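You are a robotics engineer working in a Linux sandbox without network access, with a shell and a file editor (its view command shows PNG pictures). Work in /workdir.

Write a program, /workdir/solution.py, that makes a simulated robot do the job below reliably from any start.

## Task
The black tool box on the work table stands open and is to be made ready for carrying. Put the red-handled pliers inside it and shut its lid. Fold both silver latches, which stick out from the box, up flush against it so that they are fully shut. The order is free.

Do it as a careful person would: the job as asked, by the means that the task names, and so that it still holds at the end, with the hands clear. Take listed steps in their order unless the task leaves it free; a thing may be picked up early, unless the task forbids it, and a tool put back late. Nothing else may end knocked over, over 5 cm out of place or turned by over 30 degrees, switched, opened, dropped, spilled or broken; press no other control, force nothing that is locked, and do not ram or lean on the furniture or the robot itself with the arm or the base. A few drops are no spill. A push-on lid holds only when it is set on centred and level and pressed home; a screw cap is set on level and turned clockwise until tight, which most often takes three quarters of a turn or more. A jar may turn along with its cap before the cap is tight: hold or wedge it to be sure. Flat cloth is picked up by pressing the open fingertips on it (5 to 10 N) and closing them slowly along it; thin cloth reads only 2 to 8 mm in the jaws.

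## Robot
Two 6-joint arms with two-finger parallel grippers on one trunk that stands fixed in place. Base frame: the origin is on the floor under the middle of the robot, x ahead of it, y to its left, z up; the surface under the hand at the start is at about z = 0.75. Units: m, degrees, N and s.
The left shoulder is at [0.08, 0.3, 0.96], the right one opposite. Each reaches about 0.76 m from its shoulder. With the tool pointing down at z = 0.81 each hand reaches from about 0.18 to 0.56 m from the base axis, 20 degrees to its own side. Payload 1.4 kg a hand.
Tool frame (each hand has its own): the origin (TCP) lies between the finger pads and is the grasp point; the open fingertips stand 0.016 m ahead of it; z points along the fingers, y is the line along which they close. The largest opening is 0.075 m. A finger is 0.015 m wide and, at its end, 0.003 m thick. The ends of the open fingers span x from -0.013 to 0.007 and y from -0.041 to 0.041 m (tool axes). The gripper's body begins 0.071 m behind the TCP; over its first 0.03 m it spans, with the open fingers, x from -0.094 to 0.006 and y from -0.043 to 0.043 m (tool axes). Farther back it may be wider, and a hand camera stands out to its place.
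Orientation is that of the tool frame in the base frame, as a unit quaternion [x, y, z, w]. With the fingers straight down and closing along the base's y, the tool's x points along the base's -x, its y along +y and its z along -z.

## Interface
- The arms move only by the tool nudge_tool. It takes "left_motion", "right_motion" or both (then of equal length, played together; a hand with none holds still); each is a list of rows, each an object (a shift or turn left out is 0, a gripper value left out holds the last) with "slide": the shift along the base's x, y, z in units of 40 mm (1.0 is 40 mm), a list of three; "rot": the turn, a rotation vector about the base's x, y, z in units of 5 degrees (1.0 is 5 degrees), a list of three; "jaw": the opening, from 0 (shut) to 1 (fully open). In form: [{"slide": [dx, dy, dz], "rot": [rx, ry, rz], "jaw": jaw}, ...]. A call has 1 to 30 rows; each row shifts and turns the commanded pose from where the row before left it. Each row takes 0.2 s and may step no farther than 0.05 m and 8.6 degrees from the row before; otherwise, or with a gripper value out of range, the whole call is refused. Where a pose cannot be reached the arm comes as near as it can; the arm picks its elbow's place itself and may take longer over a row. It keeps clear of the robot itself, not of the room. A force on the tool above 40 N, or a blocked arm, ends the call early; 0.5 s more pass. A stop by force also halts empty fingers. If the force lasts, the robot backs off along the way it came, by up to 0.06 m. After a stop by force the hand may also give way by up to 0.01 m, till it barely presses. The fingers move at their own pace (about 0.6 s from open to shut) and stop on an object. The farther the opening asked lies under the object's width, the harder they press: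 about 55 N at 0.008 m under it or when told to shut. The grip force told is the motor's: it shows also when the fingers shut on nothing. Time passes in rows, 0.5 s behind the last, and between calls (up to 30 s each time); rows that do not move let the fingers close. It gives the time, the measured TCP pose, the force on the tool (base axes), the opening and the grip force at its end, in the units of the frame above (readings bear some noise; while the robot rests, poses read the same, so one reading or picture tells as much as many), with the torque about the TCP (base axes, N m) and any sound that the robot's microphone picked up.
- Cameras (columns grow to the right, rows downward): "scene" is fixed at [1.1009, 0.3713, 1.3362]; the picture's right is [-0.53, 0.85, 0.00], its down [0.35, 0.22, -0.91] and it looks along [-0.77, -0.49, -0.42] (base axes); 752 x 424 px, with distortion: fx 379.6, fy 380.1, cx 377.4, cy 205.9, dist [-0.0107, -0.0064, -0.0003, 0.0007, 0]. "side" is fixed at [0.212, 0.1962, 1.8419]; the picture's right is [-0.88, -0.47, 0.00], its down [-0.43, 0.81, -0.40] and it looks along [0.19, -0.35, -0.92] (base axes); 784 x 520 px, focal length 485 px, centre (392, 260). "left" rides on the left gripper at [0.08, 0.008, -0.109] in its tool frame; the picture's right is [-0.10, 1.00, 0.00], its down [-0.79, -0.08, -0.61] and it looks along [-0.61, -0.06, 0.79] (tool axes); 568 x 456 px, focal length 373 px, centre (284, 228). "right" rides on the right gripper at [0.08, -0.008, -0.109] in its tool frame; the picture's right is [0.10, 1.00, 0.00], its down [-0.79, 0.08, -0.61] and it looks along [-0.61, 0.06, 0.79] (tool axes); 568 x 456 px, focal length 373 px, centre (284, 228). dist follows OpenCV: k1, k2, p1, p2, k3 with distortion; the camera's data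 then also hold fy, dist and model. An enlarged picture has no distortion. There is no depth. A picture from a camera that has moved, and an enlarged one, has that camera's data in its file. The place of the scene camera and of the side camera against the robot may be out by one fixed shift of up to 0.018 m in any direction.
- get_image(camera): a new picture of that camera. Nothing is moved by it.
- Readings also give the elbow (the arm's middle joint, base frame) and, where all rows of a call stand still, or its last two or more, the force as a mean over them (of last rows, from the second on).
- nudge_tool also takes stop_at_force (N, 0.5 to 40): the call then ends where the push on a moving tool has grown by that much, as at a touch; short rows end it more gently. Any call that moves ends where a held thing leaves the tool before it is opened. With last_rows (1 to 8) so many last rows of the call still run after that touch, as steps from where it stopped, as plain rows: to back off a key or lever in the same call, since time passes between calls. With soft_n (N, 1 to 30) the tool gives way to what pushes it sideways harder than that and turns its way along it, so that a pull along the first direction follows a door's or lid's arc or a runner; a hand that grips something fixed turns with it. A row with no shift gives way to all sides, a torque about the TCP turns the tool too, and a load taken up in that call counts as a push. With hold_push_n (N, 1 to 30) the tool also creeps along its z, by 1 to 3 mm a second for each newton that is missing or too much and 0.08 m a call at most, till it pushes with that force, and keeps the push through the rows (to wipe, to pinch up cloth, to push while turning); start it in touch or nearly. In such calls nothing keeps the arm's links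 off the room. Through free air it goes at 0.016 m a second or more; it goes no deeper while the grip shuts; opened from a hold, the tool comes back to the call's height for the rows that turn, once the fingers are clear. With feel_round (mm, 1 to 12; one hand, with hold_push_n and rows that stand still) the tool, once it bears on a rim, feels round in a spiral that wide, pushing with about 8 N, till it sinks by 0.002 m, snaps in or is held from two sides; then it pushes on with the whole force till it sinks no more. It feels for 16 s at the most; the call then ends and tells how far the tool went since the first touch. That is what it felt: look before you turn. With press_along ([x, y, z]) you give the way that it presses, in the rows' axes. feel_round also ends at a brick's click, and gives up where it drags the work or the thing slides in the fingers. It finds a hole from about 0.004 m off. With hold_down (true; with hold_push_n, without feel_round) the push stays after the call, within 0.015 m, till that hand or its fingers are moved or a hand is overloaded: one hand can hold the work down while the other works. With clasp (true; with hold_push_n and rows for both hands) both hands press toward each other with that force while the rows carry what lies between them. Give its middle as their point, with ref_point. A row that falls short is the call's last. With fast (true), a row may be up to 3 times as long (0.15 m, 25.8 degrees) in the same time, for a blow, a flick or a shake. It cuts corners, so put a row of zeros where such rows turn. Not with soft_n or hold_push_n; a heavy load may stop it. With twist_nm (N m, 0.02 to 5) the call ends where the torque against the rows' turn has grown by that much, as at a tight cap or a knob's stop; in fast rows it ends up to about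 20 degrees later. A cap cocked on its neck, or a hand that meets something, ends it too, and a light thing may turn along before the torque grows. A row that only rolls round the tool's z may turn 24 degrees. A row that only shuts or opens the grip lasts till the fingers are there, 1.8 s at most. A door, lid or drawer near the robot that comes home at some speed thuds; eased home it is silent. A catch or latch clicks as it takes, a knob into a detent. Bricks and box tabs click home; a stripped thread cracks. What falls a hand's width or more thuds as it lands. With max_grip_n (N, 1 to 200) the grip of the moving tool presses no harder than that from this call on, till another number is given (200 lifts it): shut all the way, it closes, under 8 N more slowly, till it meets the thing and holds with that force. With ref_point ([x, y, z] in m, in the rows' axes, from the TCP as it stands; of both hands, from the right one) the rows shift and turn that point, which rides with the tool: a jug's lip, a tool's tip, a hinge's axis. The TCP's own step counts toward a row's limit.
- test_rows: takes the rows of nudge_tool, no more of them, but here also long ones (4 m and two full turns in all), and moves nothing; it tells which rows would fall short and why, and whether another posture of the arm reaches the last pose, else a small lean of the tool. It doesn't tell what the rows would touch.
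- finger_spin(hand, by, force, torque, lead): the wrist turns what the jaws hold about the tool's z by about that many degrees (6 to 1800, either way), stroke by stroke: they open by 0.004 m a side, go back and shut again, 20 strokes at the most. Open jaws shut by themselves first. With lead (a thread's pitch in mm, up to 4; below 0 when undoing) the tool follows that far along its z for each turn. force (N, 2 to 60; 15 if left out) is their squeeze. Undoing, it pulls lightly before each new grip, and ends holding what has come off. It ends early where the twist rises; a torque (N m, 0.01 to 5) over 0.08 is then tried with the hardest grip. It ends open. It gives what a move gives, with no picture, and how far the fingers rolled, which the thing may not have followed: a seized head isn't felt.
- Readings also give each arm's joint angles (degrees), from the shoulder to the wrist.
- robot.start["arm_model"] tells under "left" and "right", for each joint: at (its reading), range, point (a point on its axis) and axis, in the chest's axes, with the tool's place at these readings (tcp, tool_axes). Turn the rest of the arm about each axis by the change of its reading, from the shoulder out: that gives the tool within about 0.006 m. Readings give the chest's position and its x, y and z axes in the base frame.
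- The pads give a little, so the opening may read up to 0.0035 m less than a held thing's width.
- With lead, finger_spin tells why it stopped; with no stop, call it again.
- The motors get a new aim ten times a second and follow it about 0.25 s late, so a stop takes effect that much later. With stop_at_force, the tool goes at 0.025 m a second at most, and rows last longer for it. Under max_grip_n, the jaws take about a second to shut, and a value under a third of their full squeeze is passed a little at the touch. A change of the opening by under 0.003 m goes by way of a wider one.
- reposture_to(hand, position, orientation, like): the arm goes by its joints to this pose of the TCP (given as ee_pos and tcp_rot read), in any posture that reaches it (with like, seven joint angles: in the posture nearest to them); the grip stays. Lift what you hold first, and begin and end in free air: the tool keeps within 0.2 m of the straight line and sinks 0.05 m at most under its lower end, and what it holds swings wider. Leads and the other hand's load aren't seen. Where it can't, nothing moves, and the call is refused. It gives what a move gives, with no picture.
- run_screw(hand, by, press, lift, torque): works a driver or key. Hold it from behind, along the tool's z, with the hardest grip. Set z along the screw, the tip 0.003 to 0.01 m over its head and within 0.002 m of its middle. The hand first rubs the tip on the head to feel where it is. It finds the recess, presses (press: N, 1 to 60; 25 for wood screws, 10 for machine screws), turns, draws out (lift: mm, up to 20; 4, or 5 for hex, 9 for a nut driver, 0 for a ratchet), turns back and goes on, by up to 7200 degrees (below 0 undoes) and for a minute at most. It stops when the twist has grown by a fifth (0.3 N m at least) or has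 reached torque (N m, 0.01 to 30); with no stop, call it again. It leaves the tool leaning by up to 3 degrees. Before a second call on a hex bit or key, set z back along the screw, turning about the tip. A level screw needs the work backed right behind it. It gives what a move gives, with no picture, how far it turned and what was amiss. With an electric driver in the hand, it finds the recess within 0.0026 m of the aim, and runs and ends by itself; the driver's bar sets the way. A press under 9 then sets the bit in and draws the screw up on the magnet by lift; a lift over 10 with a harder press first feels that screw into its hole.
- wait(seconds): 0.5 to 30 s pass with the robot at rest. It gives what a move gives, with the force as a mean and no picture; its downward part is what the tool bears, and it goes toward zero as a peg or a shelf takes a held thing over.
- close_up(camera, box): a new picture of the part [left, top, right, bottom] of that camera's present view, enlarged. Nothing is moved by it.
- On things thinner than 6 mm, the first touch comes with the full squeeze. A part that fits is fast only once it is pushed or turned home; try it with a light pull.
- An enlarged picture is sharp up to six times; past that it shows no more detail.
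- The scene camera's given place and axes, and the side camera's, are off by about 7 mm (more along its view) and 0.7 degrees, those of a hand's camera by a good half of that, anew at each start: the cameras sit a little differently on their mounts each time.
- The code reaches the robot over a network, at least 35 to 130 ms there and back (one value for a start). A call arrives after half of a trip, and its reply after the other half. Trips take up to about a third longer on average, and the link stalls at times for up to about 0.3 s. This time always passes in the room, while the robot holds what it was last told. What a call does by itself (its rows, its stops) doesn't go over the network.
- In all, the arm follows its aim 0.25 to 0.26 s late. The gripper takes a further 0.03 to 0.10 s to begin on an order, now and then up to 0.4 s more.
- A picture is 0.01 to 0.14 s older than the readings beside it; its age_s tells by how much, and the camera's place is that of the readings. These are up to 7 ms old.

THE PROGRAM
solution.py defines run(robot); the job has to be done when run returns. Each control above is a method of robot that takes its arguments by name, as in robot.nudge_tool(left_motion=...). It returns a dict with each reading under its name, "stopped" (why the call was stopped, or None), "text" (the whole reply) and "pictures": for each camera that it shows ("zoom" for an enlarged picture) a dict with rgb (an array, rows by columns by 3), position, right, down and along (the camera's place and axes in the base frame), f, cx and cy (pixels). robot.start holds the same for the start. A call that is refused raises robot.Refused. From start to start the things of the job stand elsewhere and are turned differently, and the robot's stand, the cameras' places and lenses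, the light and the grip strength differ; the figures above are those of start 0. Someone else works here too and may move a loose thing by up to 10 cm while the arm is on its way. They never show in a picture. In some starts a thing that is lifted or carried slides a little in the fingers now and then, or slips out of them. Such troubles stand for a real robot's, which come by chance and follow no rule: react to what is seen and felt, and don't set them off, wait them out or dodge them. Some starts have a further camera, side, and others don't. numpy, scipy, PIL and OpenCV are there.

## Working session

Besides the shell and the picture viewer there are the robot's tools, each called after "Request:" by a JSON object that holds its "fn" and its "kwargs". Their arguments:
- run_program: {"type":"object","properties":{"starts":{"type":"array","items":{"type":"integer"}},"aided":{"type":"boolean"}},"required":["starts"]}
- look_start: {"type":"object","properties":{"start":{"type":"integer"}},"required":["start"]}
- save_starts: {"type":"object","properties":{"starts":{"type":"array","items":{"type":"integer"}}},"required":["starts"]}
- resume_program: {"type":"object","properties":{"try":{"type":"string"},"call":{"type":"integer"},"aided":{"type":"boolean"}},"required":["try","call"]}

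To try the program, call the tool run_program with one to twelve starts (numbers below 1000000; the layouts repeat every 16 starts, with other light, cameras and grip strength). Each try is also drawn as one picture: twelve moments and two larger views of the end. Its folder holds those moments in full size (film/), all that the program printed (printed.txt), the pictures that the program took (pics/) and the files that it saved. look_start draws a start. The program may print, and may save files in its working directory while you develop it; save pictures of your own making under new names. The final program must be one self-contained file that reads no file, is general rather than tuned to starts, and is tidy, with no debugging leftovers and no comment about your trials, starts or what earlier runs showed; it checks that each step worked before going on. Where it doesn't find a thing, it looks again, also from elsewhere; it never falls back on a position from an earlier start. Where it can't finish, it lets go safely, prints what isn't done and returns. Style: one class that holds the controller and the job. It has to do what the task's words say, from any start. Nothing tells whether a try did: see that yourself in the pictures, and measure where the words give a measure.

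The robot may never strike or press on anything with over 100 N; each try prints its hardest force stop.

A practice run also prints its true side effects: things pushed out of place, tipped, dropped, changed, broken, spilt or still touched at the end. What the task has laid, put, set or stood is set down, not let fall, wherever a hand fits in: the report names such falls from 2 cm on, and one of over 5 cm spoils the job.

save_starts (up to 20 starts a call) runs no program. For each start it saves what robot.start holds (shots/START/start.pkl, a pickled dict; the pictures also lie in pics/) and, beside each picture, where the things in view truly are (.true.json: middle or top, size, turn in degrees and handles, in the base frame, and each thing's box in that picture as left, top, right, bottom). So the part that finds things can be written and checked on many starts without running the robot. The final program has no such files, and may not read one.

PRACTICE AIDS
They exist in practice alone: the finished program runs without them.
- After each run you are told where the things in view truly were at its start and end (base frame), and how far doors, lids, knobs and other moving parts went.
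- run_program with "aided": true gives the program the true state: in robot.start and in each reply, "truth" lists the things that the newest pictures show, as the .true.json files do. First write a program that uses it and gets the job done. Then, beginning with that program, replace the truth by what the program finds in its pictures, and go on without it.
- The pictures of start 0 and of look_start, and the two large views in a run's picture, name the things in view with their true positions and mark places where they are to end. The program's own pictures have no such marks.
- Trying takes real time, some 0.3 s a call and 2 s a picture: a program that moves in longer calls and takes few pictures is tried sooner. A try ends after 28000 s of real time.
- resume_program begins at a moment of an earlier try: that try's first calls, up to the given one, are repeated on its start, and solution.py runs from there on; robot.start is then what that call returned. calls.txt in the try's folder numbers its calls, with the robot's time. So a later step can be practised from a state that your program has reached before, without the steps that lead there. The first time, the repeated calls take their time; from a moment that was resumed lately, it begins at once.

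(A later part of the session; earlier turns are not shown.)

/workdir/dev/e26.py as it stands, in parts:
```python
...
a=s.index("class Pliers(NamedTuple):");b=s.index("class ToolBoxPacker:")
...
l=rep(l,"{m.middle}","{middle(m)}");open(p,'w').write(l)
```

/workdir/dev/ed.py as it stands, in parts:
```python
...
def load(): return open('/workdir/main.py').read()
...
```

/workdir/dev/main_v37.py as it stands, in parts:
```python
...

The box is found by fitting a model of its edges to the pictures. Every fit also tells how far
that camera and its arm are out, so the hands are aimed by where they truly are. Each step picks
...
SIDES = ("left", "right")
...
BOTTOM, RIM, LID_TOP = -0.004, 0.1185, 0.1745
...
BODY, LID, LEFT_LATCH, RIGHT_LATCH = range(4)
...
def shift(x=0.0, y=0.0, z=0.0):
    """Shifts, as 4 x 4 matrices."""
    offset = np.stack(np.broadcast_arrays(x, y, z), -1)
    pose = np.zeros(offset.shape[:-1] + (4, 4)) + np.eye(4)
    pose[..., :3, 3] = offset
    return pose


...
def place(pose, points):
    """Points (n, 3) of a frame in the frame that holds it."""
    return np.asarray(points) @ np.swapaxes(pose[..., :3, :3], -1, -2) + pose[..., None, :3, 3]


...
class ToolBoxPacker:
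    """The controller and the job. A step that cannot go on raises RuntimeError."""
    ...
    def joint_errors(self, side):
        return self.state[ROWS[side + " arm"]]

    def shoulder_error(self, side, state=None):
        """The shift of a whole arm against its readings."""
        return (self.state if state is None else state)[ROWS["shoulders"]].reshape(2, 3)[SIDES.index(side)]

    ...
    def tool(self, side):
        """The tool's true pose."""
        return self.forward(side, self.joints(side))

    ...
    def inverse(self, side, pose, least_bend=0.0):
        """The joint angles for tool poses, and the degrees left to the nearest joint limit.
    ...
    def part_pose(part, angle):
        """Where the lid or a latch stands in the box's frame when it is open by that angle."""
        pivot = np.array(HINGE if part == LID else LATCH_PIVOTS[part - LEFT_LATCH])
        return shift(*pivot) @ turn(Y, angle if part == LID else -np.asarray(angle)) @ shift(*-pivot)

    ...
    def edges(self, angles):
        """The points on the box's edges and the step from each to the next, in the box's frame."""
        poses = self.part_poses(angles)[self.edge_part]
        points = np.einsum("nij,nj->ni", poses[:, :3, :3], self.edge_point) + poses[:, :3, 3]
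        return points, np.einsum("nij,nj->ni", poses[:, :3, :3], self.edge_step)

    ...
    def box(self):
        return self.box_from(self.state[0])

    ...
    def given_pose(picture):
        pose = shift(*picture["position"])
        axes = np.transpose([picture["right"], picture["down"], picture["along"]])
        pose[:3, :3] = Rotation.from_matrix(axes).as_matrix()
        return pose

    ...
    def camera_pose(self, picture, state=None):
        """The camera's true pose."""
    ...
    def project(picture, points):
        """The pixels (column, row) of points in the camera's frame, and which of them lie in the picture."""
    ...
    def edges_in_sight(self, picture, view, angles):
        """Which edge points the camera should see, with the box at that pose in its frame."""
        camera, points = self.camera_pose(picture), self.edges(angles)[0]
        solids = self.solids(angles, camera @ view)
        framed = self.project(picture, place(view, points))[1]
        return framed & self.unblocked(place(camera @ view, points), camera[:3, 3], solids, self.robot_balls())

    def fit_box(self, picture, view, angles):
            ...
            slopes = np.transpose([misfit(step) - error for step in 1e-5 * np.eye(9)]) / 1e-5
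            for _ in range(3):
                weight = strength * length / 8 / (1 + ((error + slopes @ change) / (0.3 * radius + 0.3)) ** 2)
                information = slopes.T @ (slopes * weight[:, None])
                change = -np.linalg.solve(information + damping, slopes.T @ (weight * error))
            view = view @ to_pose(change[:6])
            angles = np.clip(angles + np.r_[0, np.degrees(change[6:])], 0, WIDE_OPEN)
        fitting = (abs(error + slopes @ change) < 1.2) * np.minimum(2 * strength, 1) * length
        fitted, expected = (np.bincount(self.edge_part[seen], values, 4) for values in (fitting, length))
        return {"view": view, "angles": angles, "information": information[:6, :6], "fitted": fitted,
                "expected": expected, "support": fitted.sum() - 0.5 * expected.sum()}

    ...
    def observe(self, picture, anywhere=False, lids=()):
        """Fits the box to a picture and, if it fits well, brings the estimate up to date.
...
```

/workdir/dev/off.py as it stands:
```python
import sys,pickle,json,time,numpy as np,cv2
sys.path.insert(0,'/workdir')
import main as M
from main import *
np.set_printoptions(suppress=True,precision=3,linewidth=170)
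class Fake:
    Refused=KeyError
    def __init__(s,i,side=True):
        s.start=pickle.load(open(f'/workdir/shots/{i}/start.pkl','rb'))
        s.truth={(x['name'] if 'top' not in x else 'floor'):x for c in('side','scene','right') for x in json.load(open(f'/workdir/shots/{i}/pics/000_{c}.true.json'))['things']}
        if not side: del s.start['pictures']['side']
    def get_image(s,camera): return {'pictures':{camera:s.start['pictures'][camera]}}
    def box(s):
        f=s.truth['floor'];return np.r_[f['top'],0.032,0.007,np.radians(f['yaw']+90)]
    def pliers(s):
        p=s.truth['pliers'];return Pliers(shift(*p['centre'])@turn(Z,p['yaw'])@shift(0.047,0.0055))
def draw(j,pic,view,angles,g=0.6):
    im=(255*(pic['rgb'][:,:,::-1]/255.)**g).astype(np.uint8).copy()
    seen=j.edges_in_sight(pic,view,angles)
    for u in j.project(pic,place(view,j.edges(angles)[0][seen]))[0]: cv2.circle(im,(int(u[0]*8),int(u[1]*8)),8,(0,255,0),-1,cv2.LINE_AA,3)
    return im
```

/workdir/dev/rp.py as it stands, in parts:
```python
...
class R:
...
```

View /workdir/v/b.jpg

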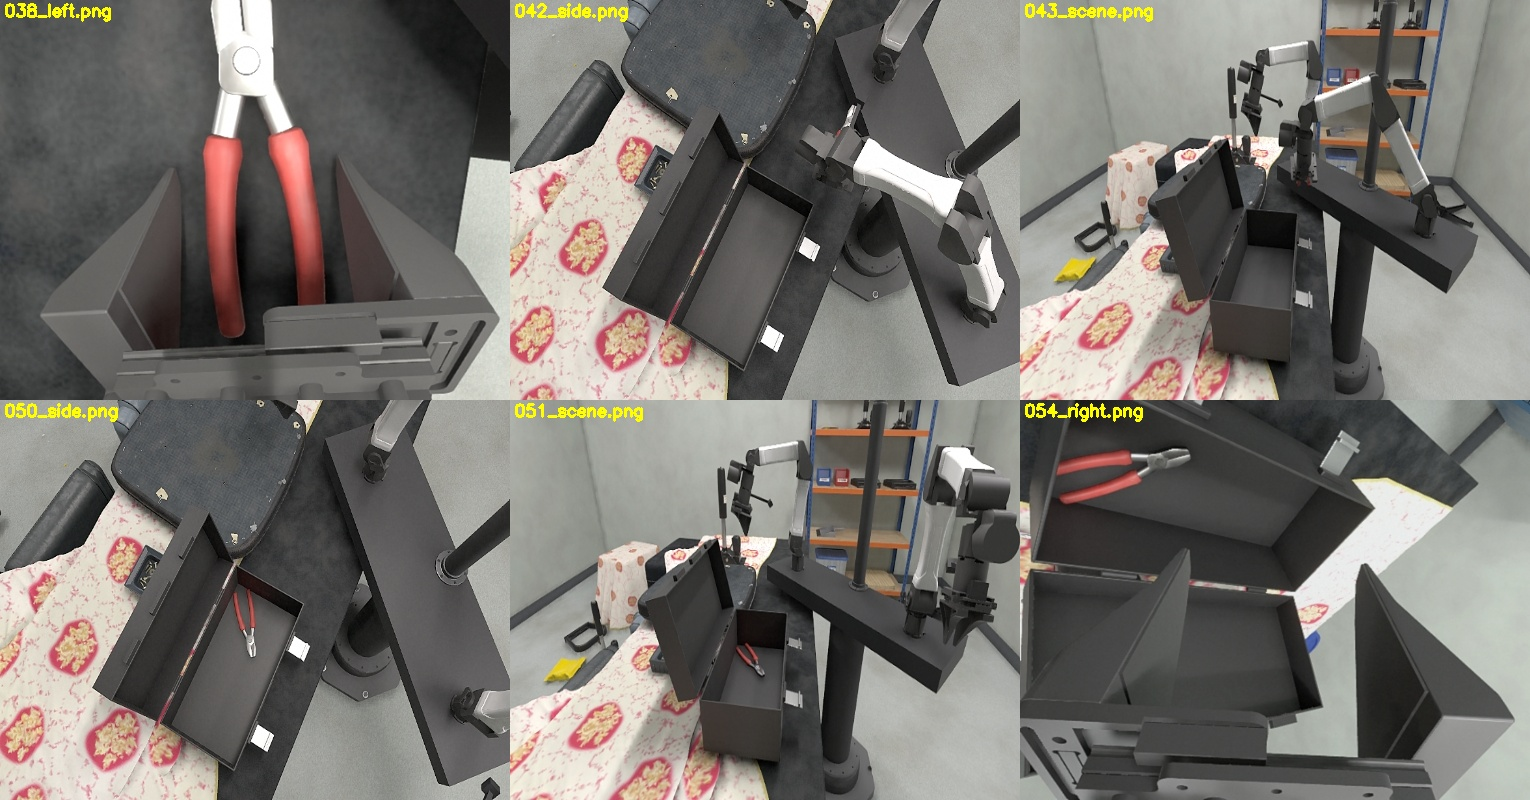

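View /workdir/v/a.jpg

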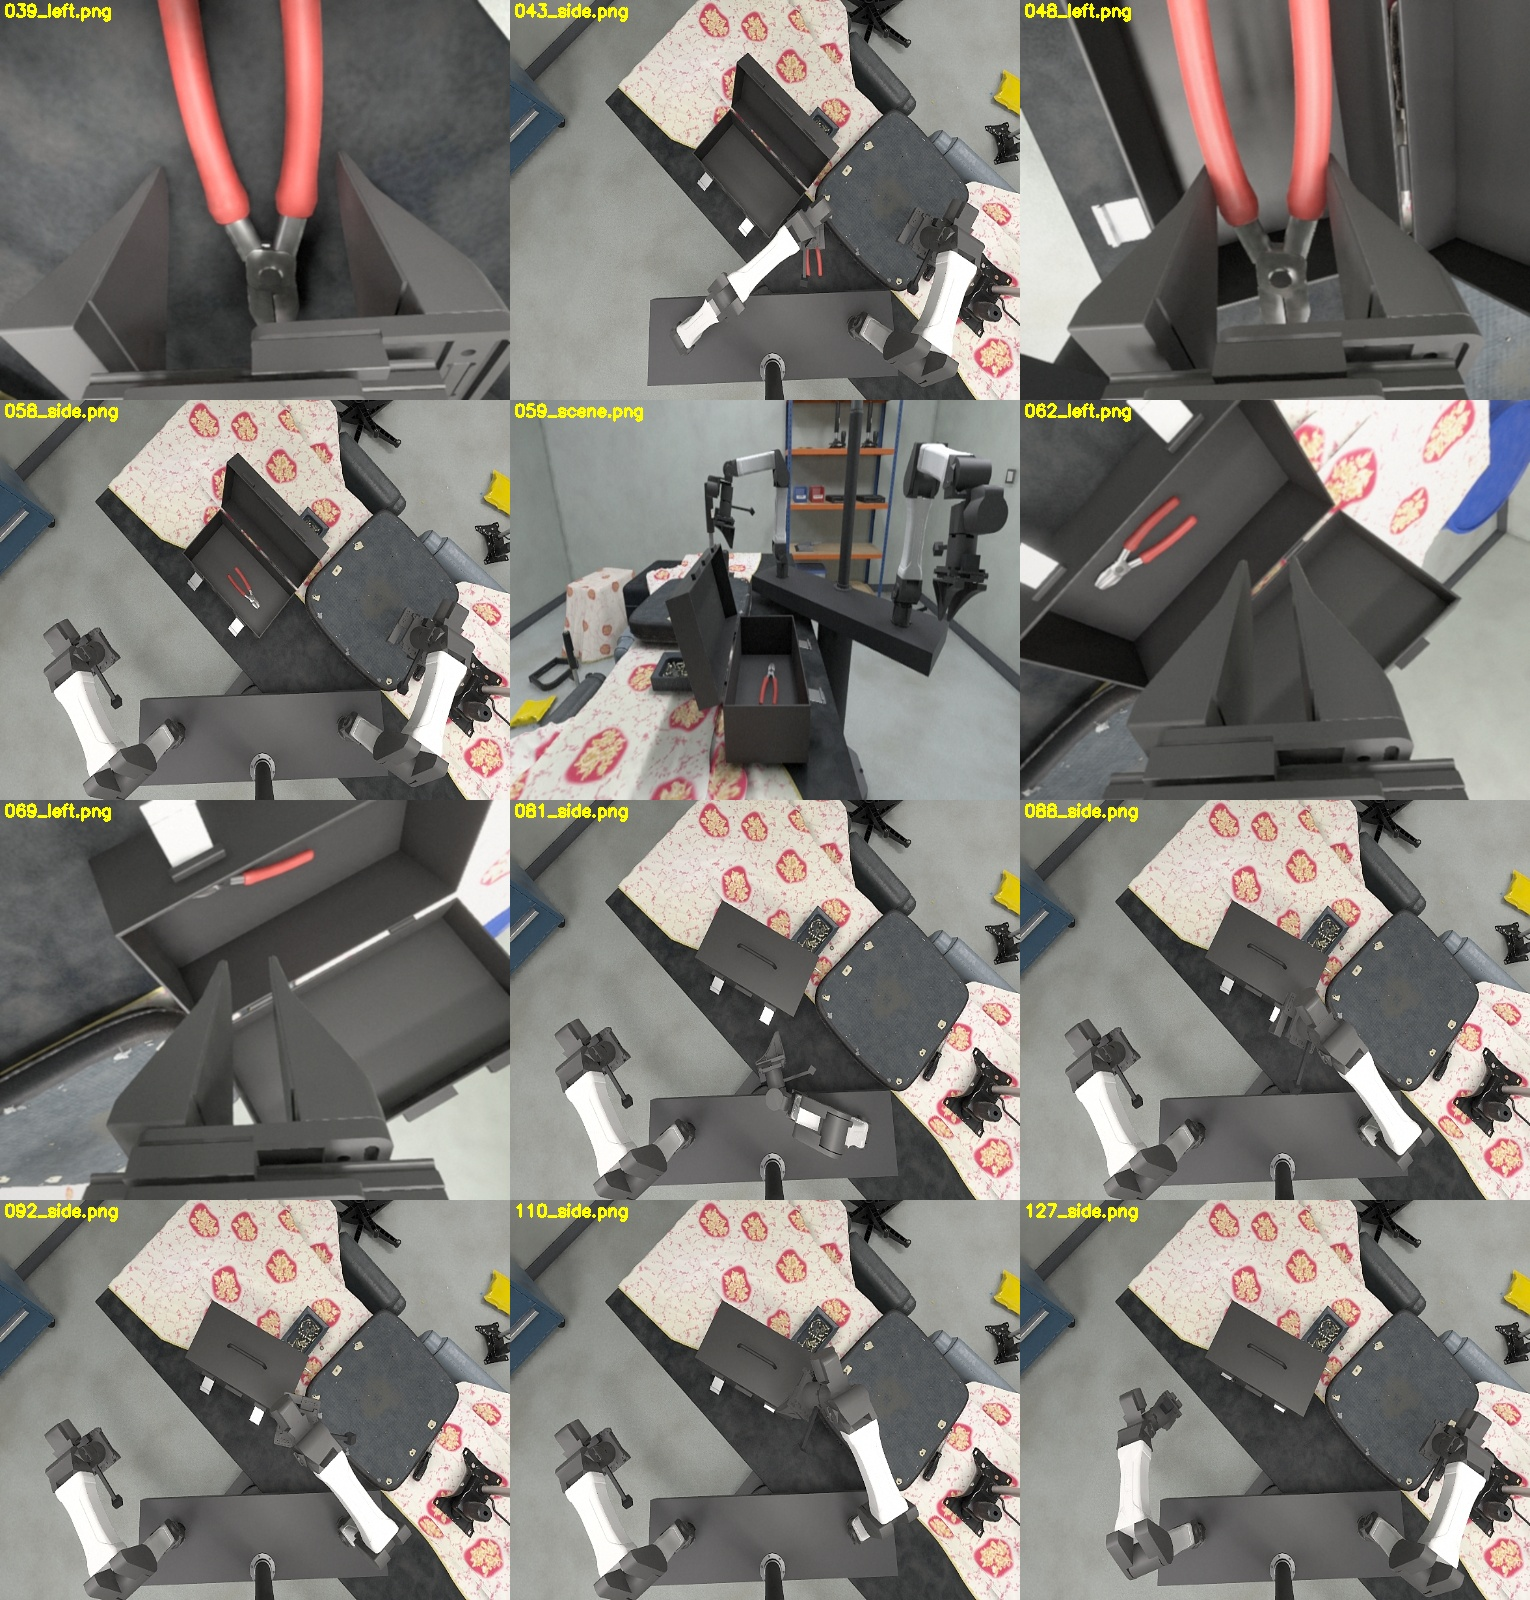

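```bash
cd /workdir && cp solution.py /tmp/sol_keep.py && cat > solution.py <<'E'
def run(robot):
    s = robot.start
    print([l for l in s["text"].split("\n") if l.startswith(("right", "time", "stop", "heard"))])
E
python - <<'E'
import cv2,numpy as np,glob
fs=['/workdir/runs/047_start880011/film/06_142s.png','/workdir/runs/047_start880011/film/07_183s.png','/workdir/runs/047_start880011/film/08_214s.png','/workdir/runs/047_start880011/pics/073_right.png']
t=[cv2.resize((255*(cv2.imread(f)/255.)**0.75).astype(np.uint8),(760,460)) for f in fs]
cv2.imwrite('/workdir/v/a.jpg',np.vstack([np.hstack(t[:2]),np.hstack(t[2:])]))
E
```

```text
(no output)
```

View /workdir/v/a.jpg

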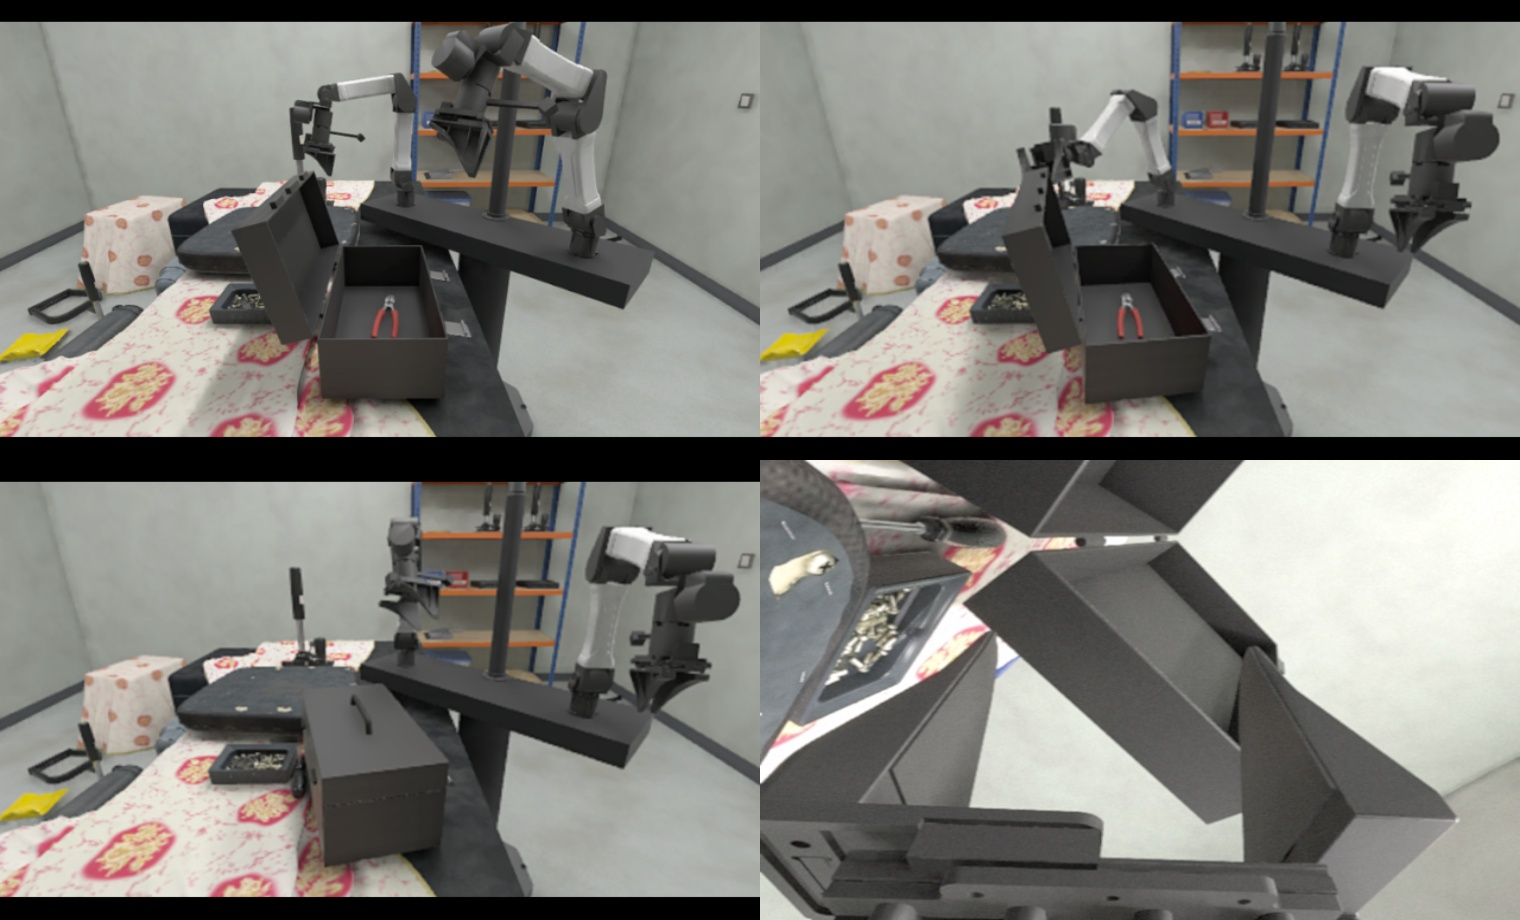

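Request:
{"fn": "resume_program", "kwargs": {"try": "047_start880011", "call": 60}}

```text
start 880011: the program ran to its end; ended at 183 s after 0 calls; force stops 0; side effects: tool box lid is still touched; picture: runs/048_start880011/film.png
truly, at the start (base frame, m): pliers middle [0.239, -0.085, 0.758], turned 3.0 degrees; tool box top [0.552, 0.07, 0.76], turned -135.0 degrees; tool box lid middle [0.672, -0.059, 0.975], turned to 105.0 degrees (shut 0.0, open 105.0); left catch middle [0.536, 0.236, 0.841], turned to 100.0 degrees (shut 0.0, open 100.0); right catch middle [0.381, 0.081, 0.835], turned to 100.0 degrees (shut 0.0, open 100.0); screw middle [0.551, -0.316, 0.821], turned -135.0 degrees; chair seat middle [0.467, -0.492, 0.79], turned -135.0 degrees; screw middle [0.643, -0.192, 0.769], turned 156.0 degrees; tool box middle [0.55, 0.069, 0.82], turned -135.0 degrees; screw middle [0.661, -0.197, 0.771], turned -19.0 degrees; screw middle [0.67, -0.206, 0.77], turned -131.0 degrees; screw middle [0.688, -0.225, 0.769], turned 87.0 degrees; screw middle [0.679, -0.2, 0.771], turned -158.0 degrees; screw middle [0.673, -0.181, 0.767], turned 75.0 degrees; screw middle [0.701, -0.237, 0.766], turned 21.0 degrees; screw middle [0.68, -0.172, 0.766], turned -104.0 degrees
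truly, at the end (base frame, m): pliers middle [0.538, 0.021, 0.767], turned -129.0 degrees; tool box top [0.575, 0.043, 0.761], turned -123.0 degrees; tool box lid middle [0.711, -0.045, 0.988], turned to 105.0 degrees (shut 0.0, open 105.0); left catch middle [0.523, 0.207, 0.83], turned to 100.0 degrees (shut 0.0, open 100.0); right catch middle [0.404, 0.023, 0.83], turned to 100.0 degrees (shut 0.0, open 100.0); screw middle [0.688, -0.225, 0.769], turned 87.0 degrees; screw middle [0.701, -0.237, 0.766], turned 21.0 degrees; screw middle [0.694, -0.2, 0.766], turned 86.0 degrees; screw middle [0.704, -0.217, 0.767], turned 54.0 degrees; screw tray middle [0.7, -0.207, 0.77], turned -135.0 degrees; screw middle [0.709, -0.253, 0.766], turned 165.0 degrees; screw middle [0.701, -0.188, 0.766], turned -152.0 degrees; washer middle [0.721, -0.223, 0.763], turned -115.0 degrees; screw middle [0.731, -0.253, 0.766], turned -41.0 degrees; screw middle [0.731, -0.264, 0.766], turned 123.0 degrees; screw middle [0.738, -0.233, 0.766], turned 89.0 degrees
truly, parts that move: tool box lid turns from 0 (shut) to 105 (open) degrees: 105 at the start, 105 to 105 on the way, 105 at the end; left catch turns from 0 (shut) to 100 (open) degrees: 100 at the start, 100 to 100 on the way, 100 at the end; right catch turns from 0 (shut) to 100 (open) degrees: 100 at the start, 100 to 100 on the way, 100 at the end; gas lift column slides from 0 (shut) to 100 (open) mm: 100 at the start, 100 to 100 on the way, 100 at the end; tension knob turns from 0 (shut) to 2160 (open) degrees: 720 at the start, 720 to 720 on the way, 720 at the end; rocking housing turns from 0 (shut) to 12 (open) degrees: -0 at the start, -0 to -0 on the way, -0 at the end
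['time_s: 182.6', 'right_ee_pos: [0.5771, -0.23, 1.0597]', 'right_tcp_rot: [-0.152, 0.655, 0.298, 0.677]', 'right_force: [-9.4, -15.0, 0.6]', 'right_ft_torque: [0.15, -0.01, 0.53]', 'right_grip_width: 0.0745', 'right_gripper_force: 0.0', 'right_joint angles: [-5.7, 17.8, 0.0, 117.9, -53.1, 47.6, 15.7]', 'right_elbow: [0.1601, -0.31, 1.2109]', "right joints allow a turn about the tool's z of: [100.0, -130.0]"]
```

```bash
cd /workdir && cp dev/main_v37.py solution.py && cat dev/rp.py && cat > dev/t60.py <<'E'
import sys,json,glob,time,pickle
from rp import *
np.set_printoptions(suppress=True,precision=3,linewidth=170)
RUN='/workdir/runs/047_start880011'
def raw(n,name=None):
    f=glob.glob(f'{RUN}/pics/{n:03d}_{name or "*"}.png')[0]
    p=json.load(open(f[:-3]+'json'));p['rgb']=cv2.imread(f)[:,:,::-1].copy();p['name']=f[:-4].split('_')[-1]
    return p
st=pickle.load(open('/workdir/shots/11/start.pkl','rb'))
print(st['pictures'].keys())
for c in ('left','right'): st['pictures'][c]=raw(0,c)
j=ToolBoxPacker(R(st))
def pic(n):
    p=raw(n);p['given']=j.given_pose(p)
    if p['name'] in SIDES: p['joints']=j.inverse(p['name'],shift(*j.shoulder_error(p['name']))@p['given']@inv(j.lens_mounts[p['name']]))[0]
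    p['light']=cv2.GaussianBlur(np.log(p['rgb'].astype(np.float32).mean(2)+12),(0,0),0.7)
    return p
print(j.lens_mounts)
j.robot_balls=lambda:(np.array([[0,0,5.]]),np.array([0.01]))
j.observe(pic(6),True)
ims=[]
for n in (7,12,16,19,43,44,48,58,59,62,63,64,67,69,73):
    p=pic(n);ok=j.observe(p);print(n,p['name'],ok and (round(ok['fitted'].sum()/ok['expected'].sum(),2),ok['expected'].round(),ok['angles'].round(1)),j.state[0,:3],np.degrees(j.state[0,3:]),np.degrees(j.joint_errors('right')),j.shoulder_error('right'))
    if n in (12,73):
        im=(255*(p['rgb'][:,:,::-1]/255.)**.7).astype(np.uint8)
        view=inv(j.camera_pose(p))@j.box
        seen=j.edges_in_sight(p,view,j.angles)
        for u in j.project(p,place(view,j.edges(j.angles)[0][seen]))[0]: cv2.circle(im,(int(u[0]+.5),int(u[1]+.5)),1,(0,255,0),-1)
        ims.append(cv2.resize(im,(760,610)))
cv2.imwrite('/workdir/v/a.jpg',np.hstack(ims))
j.reading=dict(st);j.reading['right_ee_pos']=[0.5771,-0.23,1.0597];j.reading['right_tcp_rot']=[-0.152, 0.655, 0.298, 0.677]
lid=j.box@j.part_pose(LID,105.)
T=inv(lid)@j.tool('right');print(T)
print('tips',place(T,[(-0.003,-0.0375,0.016),(-0.003,0.0375,0.016)]),'lid z',RIM,LID_TOP)
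print('sd',np.sqrt(np.diag(j.covariance)).reshape(-1,6))
E
cd dev && OMP_NUM_THREADS=1 python t60.py
```

```text
import sys,pickle,time,numpy as np,cv2
sys.path.insert(0,'/workdir')
from main import *
from off import draw
class R:
    Refused=KeyError
    def __init__(s,start): s.start=start
def shots(run):
    import glob
    return pickle.load(open(glob.glob(f'/workdir/runs/{int(str(run).split(":")[0]):03d}_start'+(str(run).split(":")+['*'])[1])[0]+'/shots.pkl','rb'))
def restore(data,k):
    cam,p,png,keep,truth=pickle.loads(data[1][k]);j=ToolBoxPacker(R(data[0]))
    C=j.covariance
    for a,v in keep.items(): setattr(j,a,v)
    if len(j.state)==7:
        j.state=np.vstack([j.state,np.zeros(6)]);C=np.eye(48)*1e-8;C[:42,:42]=j.covariance;j.covariance=C
    j.pliers=j.pliers and Pliers(*j.pliers);j.load={k:v and Pliers(*v) for k,v in j.load.items()}
    p['rgb']=cv2.imdecode(png,1)
    p['light']=cv2.GaussianBlur(np.log(p['rgb'].astype(np.float32).mean(2)+12),(0,0),0.7)
    return j,p,truth
def montage(ims,cols,out):
    H=max(i.shape[0] for i in ims);W=max(i.shape[1] for i in ims);o=[]
    for i in ims:
        c=np.zeros((H,W,3),np.uint8);c[:i.shape[0],:i.shape[1]]=i;o.append(c)
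    while len(o)%cols:o.append(o[0]*0)
    cv2.imwrite(out,np.vstack([np.hstack(o[k:k+cols]) for k in range(0,len(o),cols)]),[cv2.IMWRITE_JPEG_QUALITY,88])
if __name__=='__main__':
    d=shots(sys.argv[1]);ims=[]
    for k in map(int,sys.argv[3:]):
        j,p,t=restore(d,k)
        im=draw(j,p,inv(j.camera_pose(p))@j.box,j.angles) if j.box_found else p['rgb'][:,:,::-1].copy()
        if 'b' in sys.argv[2]:
            P=np.array([(0.17,y,z) for y in np.arange(-.44,.44,.01) for z in(0.8,0.87)])
            u,ok=j.project(p,place(inv(j.camera_pose(p)),P))
            for a in u[ok]: cv2.circle(im,(int(a[0]),int(a[1])),1,(255,0,255),-1)
        cv2.putText(im,f"#{k} {p['name']}",(4,16),0,0.5,(0,255,255),1);ims.append(im)
    montage(ims,int(sys.argv[2][0]),'/workdir/v/a.jpg')
dict_keys(['scene', 'right', 'left', 'side'])
{'left': array([[-0.09 , -0.786, -0.611,  0.08 ],
       [ 0.996, -0.078, -0.046,  0.012],
       [-0.012, -0.613,  0.79 , -0.11 ],
       [ 0.   ,  0.   ,  0.   ,  1.   ]]), 'right': array([[ 0.097, -0.786, -0.61 ,  0.079],
       [ 0.995,  0.077,  0.058, -0.008],
       [ 0.001, -0.613,  0.79 , -0.11 ],
       [ 0.   ,  0.   ,  0.   ,  1.   ]])}
7 scene (np.float64(0.75), array([1501., 1284.,   65.,   47.]), array([  0. , 105. ,  98.4,  97.7])) [0.544 0.069 0.769] [  1.906   0.28  -44.473] [-0. -0. -0. -0. -0. -0.] [-0.  0. -0.]
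12 right None [0.544 0.069 0.769] [  1.906   0.28  -44.473] [-0. -0. -0. -0. -0. -0.] [-0.  0. -0.]
16 left (np.float64(0.65), array([1718., 1852.,  132.,  151.]), array([  0. , 105. ,  98.2,  97.6])) [0.551 0.071 0.765] [  1.954   0.148 -44.467] [0. 0. 0. 0. 0. 0.] [ 0. -0.  0.]
19 left None [0.551 0.071 0.765] [  1.954   0.148 -44.467] [0. 0. 0. 0. 0. 0.] [ 0. -0.  0.]
43 side (np.float64(0.94), array([1420., 1662.,   59.,   60.]), array([  0. , 105. ,  96. ,  97.2])) [0.551 0.071 0.765] [  1.94    0.103 -44.471] [0. 0. 0. 0. 0. 0.] [ 0. -0.  0.]
44 scene (np.float64(0.74), array([1502., 1285.,   65.,   47.]), array([  0. , 105. ,  98.8,  98.5])) [0.551 0.071 0.765] [  1.974   0.122 -44.483] [0. 0. 0. 0. 0. 0.] [ 0. -0.  0.]
48 left None [0.551 0.071 0.765] [  1.974   0.122 -44.483] [0. 0. 0. 0. 0. 0.] [ 0. -0.  0.]
58 side (np.float64(0.94), array([1418., 1659.,   59.,   60.]), array([  0. , 105. ,  98. ,  99.1])) [0.551 0.071 0.765] [  1.965   0.135 -44.486] [ 0.  0. -0. -0. -0. -0.] [-0.  0. -0.]
59 scene (np.float64(0.75), array([1502., 1285.,   65.,   47.]), array([  0. , 105. ,  98.5,  97.4])) [0.551 0.071 0.765] [  1.981   0.133 -44.481] [0. 0. 0. 0. 0. 0.] [ 0. -0.  0.]
62 left None [0.551 0.071 0.765] [  1.981   0.133 -44.481] [0. 0. 0. 0. 0. 0.] [ 0. -0.  0.]
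63 side (np.float64(0.87), array([1417., 1660.,   59.,   60.]), array([  0. , 105. ,  99.5,  99.7])) [0.551 0.071 0.765] [  1.966   0.133 -44.489] [-0. -0. -0. -0. -0. -0.] [-0.  0. -0.]
64 scene (np.float64(0.76), array([1500., 1284.,   65.,   47.]), array([  0. , 105. ,  97.7,  97.3])) [0.551 0.071 0.765] [  1.959   0.132 -44.495] [-0. -0. -0. -0. -0. -0.] [-0.  0. -0.]
67 left None [0.551 0.071 0.765] [  1.959   0.132 -44.495] [-0. -0. -0. -0. -0. -0.] [-0.  0. -0.]
69 left (np.float64(0.66), array([1630., 1797.,    0.,  128.]), array([  0., 105., 100., 100.])) [0.552 0.072 0.764] [  1.991   0.11  -44.52 ] [-0. -0. -0. -0. -0. -0.] [-0.  0. -0.]
73 right (np.float64(0.61), array([ 566., 1543.,    0.,    0.]), array([  0., 105., 100., 100.])) [0.558 0.076 0.762] [  2.386   0.21  -44.39 ] [ 0.52   0.591  0.837  0.227 -0.321  0.97 ] [ 0.001 -0.006  0.009]
[[ 0.997  0.046 -0.068 -0.101]
 [ 0.061  0.129  0.99  -0.195]
 [ 0.055 -0.991  0.126  0.185]
 [ 0.     0.     0.     1.   ]]
tips [[-0.107 -0.184  0.224]
 [-0.103 -0.174  0.15 ]] lid z 0.1185 0.1745
sd [[0.005 0.005 0.004 0.005 0.006 0.006]
 [0.017 0.019 0.023 0.028 0.011 0.019]
 [0.017 0.019 0.025 0.03  0.016 0.021]
 [0.002 0.002 0.003 0.006 0.006 0.006]
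 [0.002 0.002 0.003 0.007 0.007 0.007]
 [0.006 0.006 0.004 0.005 0.006 0.006]
 [0.006 0.006 0.004 0.006 0.006 0.006]
 [0.006 0.006 0.008 0.007 0.006 0.008]]
```

View /workdir/v/a.jpg

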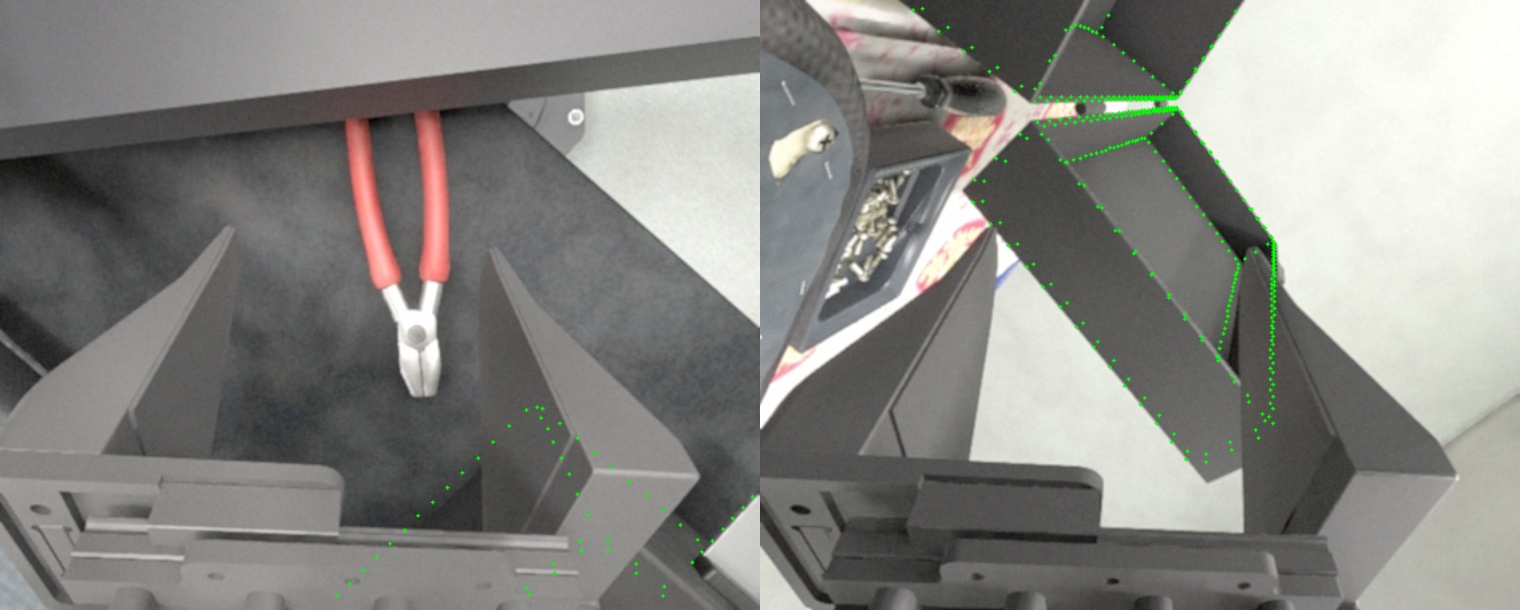

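```bash
cd /workdir && cmp solution.py dev/main_v37.py && cmp main.py dev/main_v37.py && wc -l solution.py && grep -n "    def \|^def \|^class " solution.py
```

```text
1662 solution.py
72:def other(side):
76:def turn(axis, degrees):
86:def shift(x=0.0, y=0.0, z=0.0):
94:def to_pose(vector):
102:def to_vector(pose):
107:def about(pose, change):
112:def place(pose, points):
117:def grid(*values):
122:def distances(points, frame, half):
128:def leaning(heading, tilt, lean=0.0):
133:def best_of(plans):
138:def outline(pliers, half=HANDLE + STEEL):
144:def breadth(pliers, along):
150:def middle(pliers):
154:def moved(pliers, change):
158:def tints(rgb):
166:def likely(match):
170:def sure(match):
174:class ToolBoxPacker:
177:    def __init__(self, robot):
212:    def joints_from(self, side, degrees):
216:    def read_joints(self, side):
219:    def read_pose(self, side):
224:    def joint_errors(self, side):
227:    def shoulder_error(self, side, state=None):
231:    def joints(self, side):
235:    def tool(self, side):
239:    def links(self, side, joints):
250:    def forward(self, side, joints):
253:    def inverse(self, side, pose, least_bend=0.0):
275:    def joint_room(self, side, joints):
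284:    def build_box_model(self):
319:    def part_pose(part, angle):
324:    def part_poses(self, angles):
327:    def edges(self, angles):
334:    def box_from(vector):
339:    def box(self):
343:    def table(self):
349:    def solids(self, angles=None, box=None, floor=0.0):
362:    def balls(self, side, joints, jaw):
374:    def arm_balls(self, side, parked=False):
380:    def clearance(self, side, joints, jaw, solids, touch=(), load=None, parked=False):
409:    def move(self, side, poses, jaw=None, pace=0.03):
428:    def play(self, side, rows, final=True, **options):
448:    def restate_aim(self, side):
462:    def grip(self, side, opening, force=200):
468:    def release(self, side):
471:    def miss(self, side, pose):
475:    def settle(self, side, pose, within=0.002, most=0.02):
485:    def sink(self, side, pose):
494:    def touch_down(self, side, pose, depth, give):
506:    def travel(self, side, pose, jaw=None, pace=0.04):
511:        def clearances(joints):
540:    def free_hands(self):
543:    def rest_pose(self, side):
548:    def park(self, side):
552:    def back_off(self, side):
570:    def search(self, build, bounds, sides=SIDES, jaw=OPEN, touch=(), angles=None, load=None, least=0.004):
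612:    def given_pose(picture):
618:    def take_picture(self, camera):
626:    def camera_pose(self, picture, state=None):
636:    def project(picture, points):
650:    def unblocked(points, eye, solids=((), (), ()), balls=None):
671:    def robot_balls(self):
675:    def viewpoint(self, side, points, groups, near=None, bearing=None):
715:    def edge_maps(picture, reach):
732:    def edge_support(self, picture, views, points, steps, reach):
742:    def edges_in_sight(self, picture, view, angles):
749:    def fit_box(self, picture, view, angles):
773:            def misfit(change):
791:    def guesses_nearby(self, picture, angles):
805:    def guesses_anywhere(self, picture, angles):
836:    def first_covariance(self):
849:    def predict(self, picture, state):
851:        def view(values):
858:    def loosen(self, row, spread):
863:    def box_may_have_slid(self, distance):
866:    def fuse(self, picture, fit, limit=np.inf):
881:    def observe(self, picture, anywhere=False, lids=()):
914:    def scan_angles(self, part, pictures):
927:    def measure_lid(self, pictures):
938:    def find_box(self, lid_moved=False):
953:    def scout_for_box(self, lids):
965:    def sight_box(self, side, before=None):
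980:    def half_pattern(x, y):
982:        def beside(line):
993:    def pattern_points(self, step):
1000:    def plane_view(self, picture, plane, x, y):
1011:    def match_pliers(self, picture, plane, half):
1034:    def refine_match(self, maps, corner, cell, guess):
1039:        def pliers(values):
1042:        def sample(images, values):
1053:    def fit_pliers(self, looks, centre):
1064:        def pliers(handle, spread):
1067:        def sample(points):
1073:        def scores(guess):
1093:    def spot_pliers(self, picture, near=None, raised=0.0):
1105:    def in_box(self, pliers):
1109:    def aloft(self, pliers):
1113:    def laid_flat(self, pliers):
1119:    def inspect_pliers(self, side, pliers, before=None):
1136:    def triangulate_pliers(self, side, centre):
1151:    def survey(self):
1175:    def distance_to(self, side, pliers):
1179:    def find_pliers(self):
1181:        def guesses():
1198:    def hold(pitch, lean=0.0, jaw=OPEN):
1203:    def plan_hold(self, side, jaw, places, half=0, ease=None):
1208:        def build(along, pitch, lean, skew, flip, slant_x, slant_y):
1223:    def plan_grasp(self, sides):
1233:    def plan_tugging(self, sides):
1240:    def plan_lifting(self, side, load):
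1244:        def build(x, y, slant_x, slant_y, rearing, swing):
1253:    def plan_setting_down(self, side, load):
1259:        def build(x, y, roll, tilt, lean, slant_x, slant_y, rearing):
1273:    def pick_up(self):
1304:    def seize(self, side, path, jaw):
1342:    def follow_pliers(self, seen, lengthwise=True):
1353:    def note_obstacle(self, side):
1366:    def room_to_grasp(self, poses):
1377:    def tug(self, side):
1402:    def holds(self, side):
1408:    def set_down(self, side):
1426:    def let_go(self, side, pose):
1432:    def stow_pliers(self):
1446:    def lid_stages(self, angles):
1450:    def plan_lowering(self, angle, sides):
1459:        def build(spot, first_skew, last_skew, first_dip, last_dip, flip):
1478:    def plan_drawing(self, angle):
1483:        def build(end, x, first_dip, last_dip, flip):
1493:    def aim_at_box(self, side, path):
1503:    def shut_lid(self):
1525:    def draw_lid(self, side, path):
1534:    def leave_lid(self, side, put_back=False):
1546:    def lower_lid(self, side, path):
1559:    def check_part(self, side, part):
1567:    def plan_folding(self, part):
1572:        def build(heading, tilt, roll):
1581:    def fold_latch(self, part):
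1604:    def get_ready(self):
1612:    def draw_back(self, put_down=False):
1631:    def achieve(self, step, *arguments):
1648:    def run(self):
1661:def run(robot):
```

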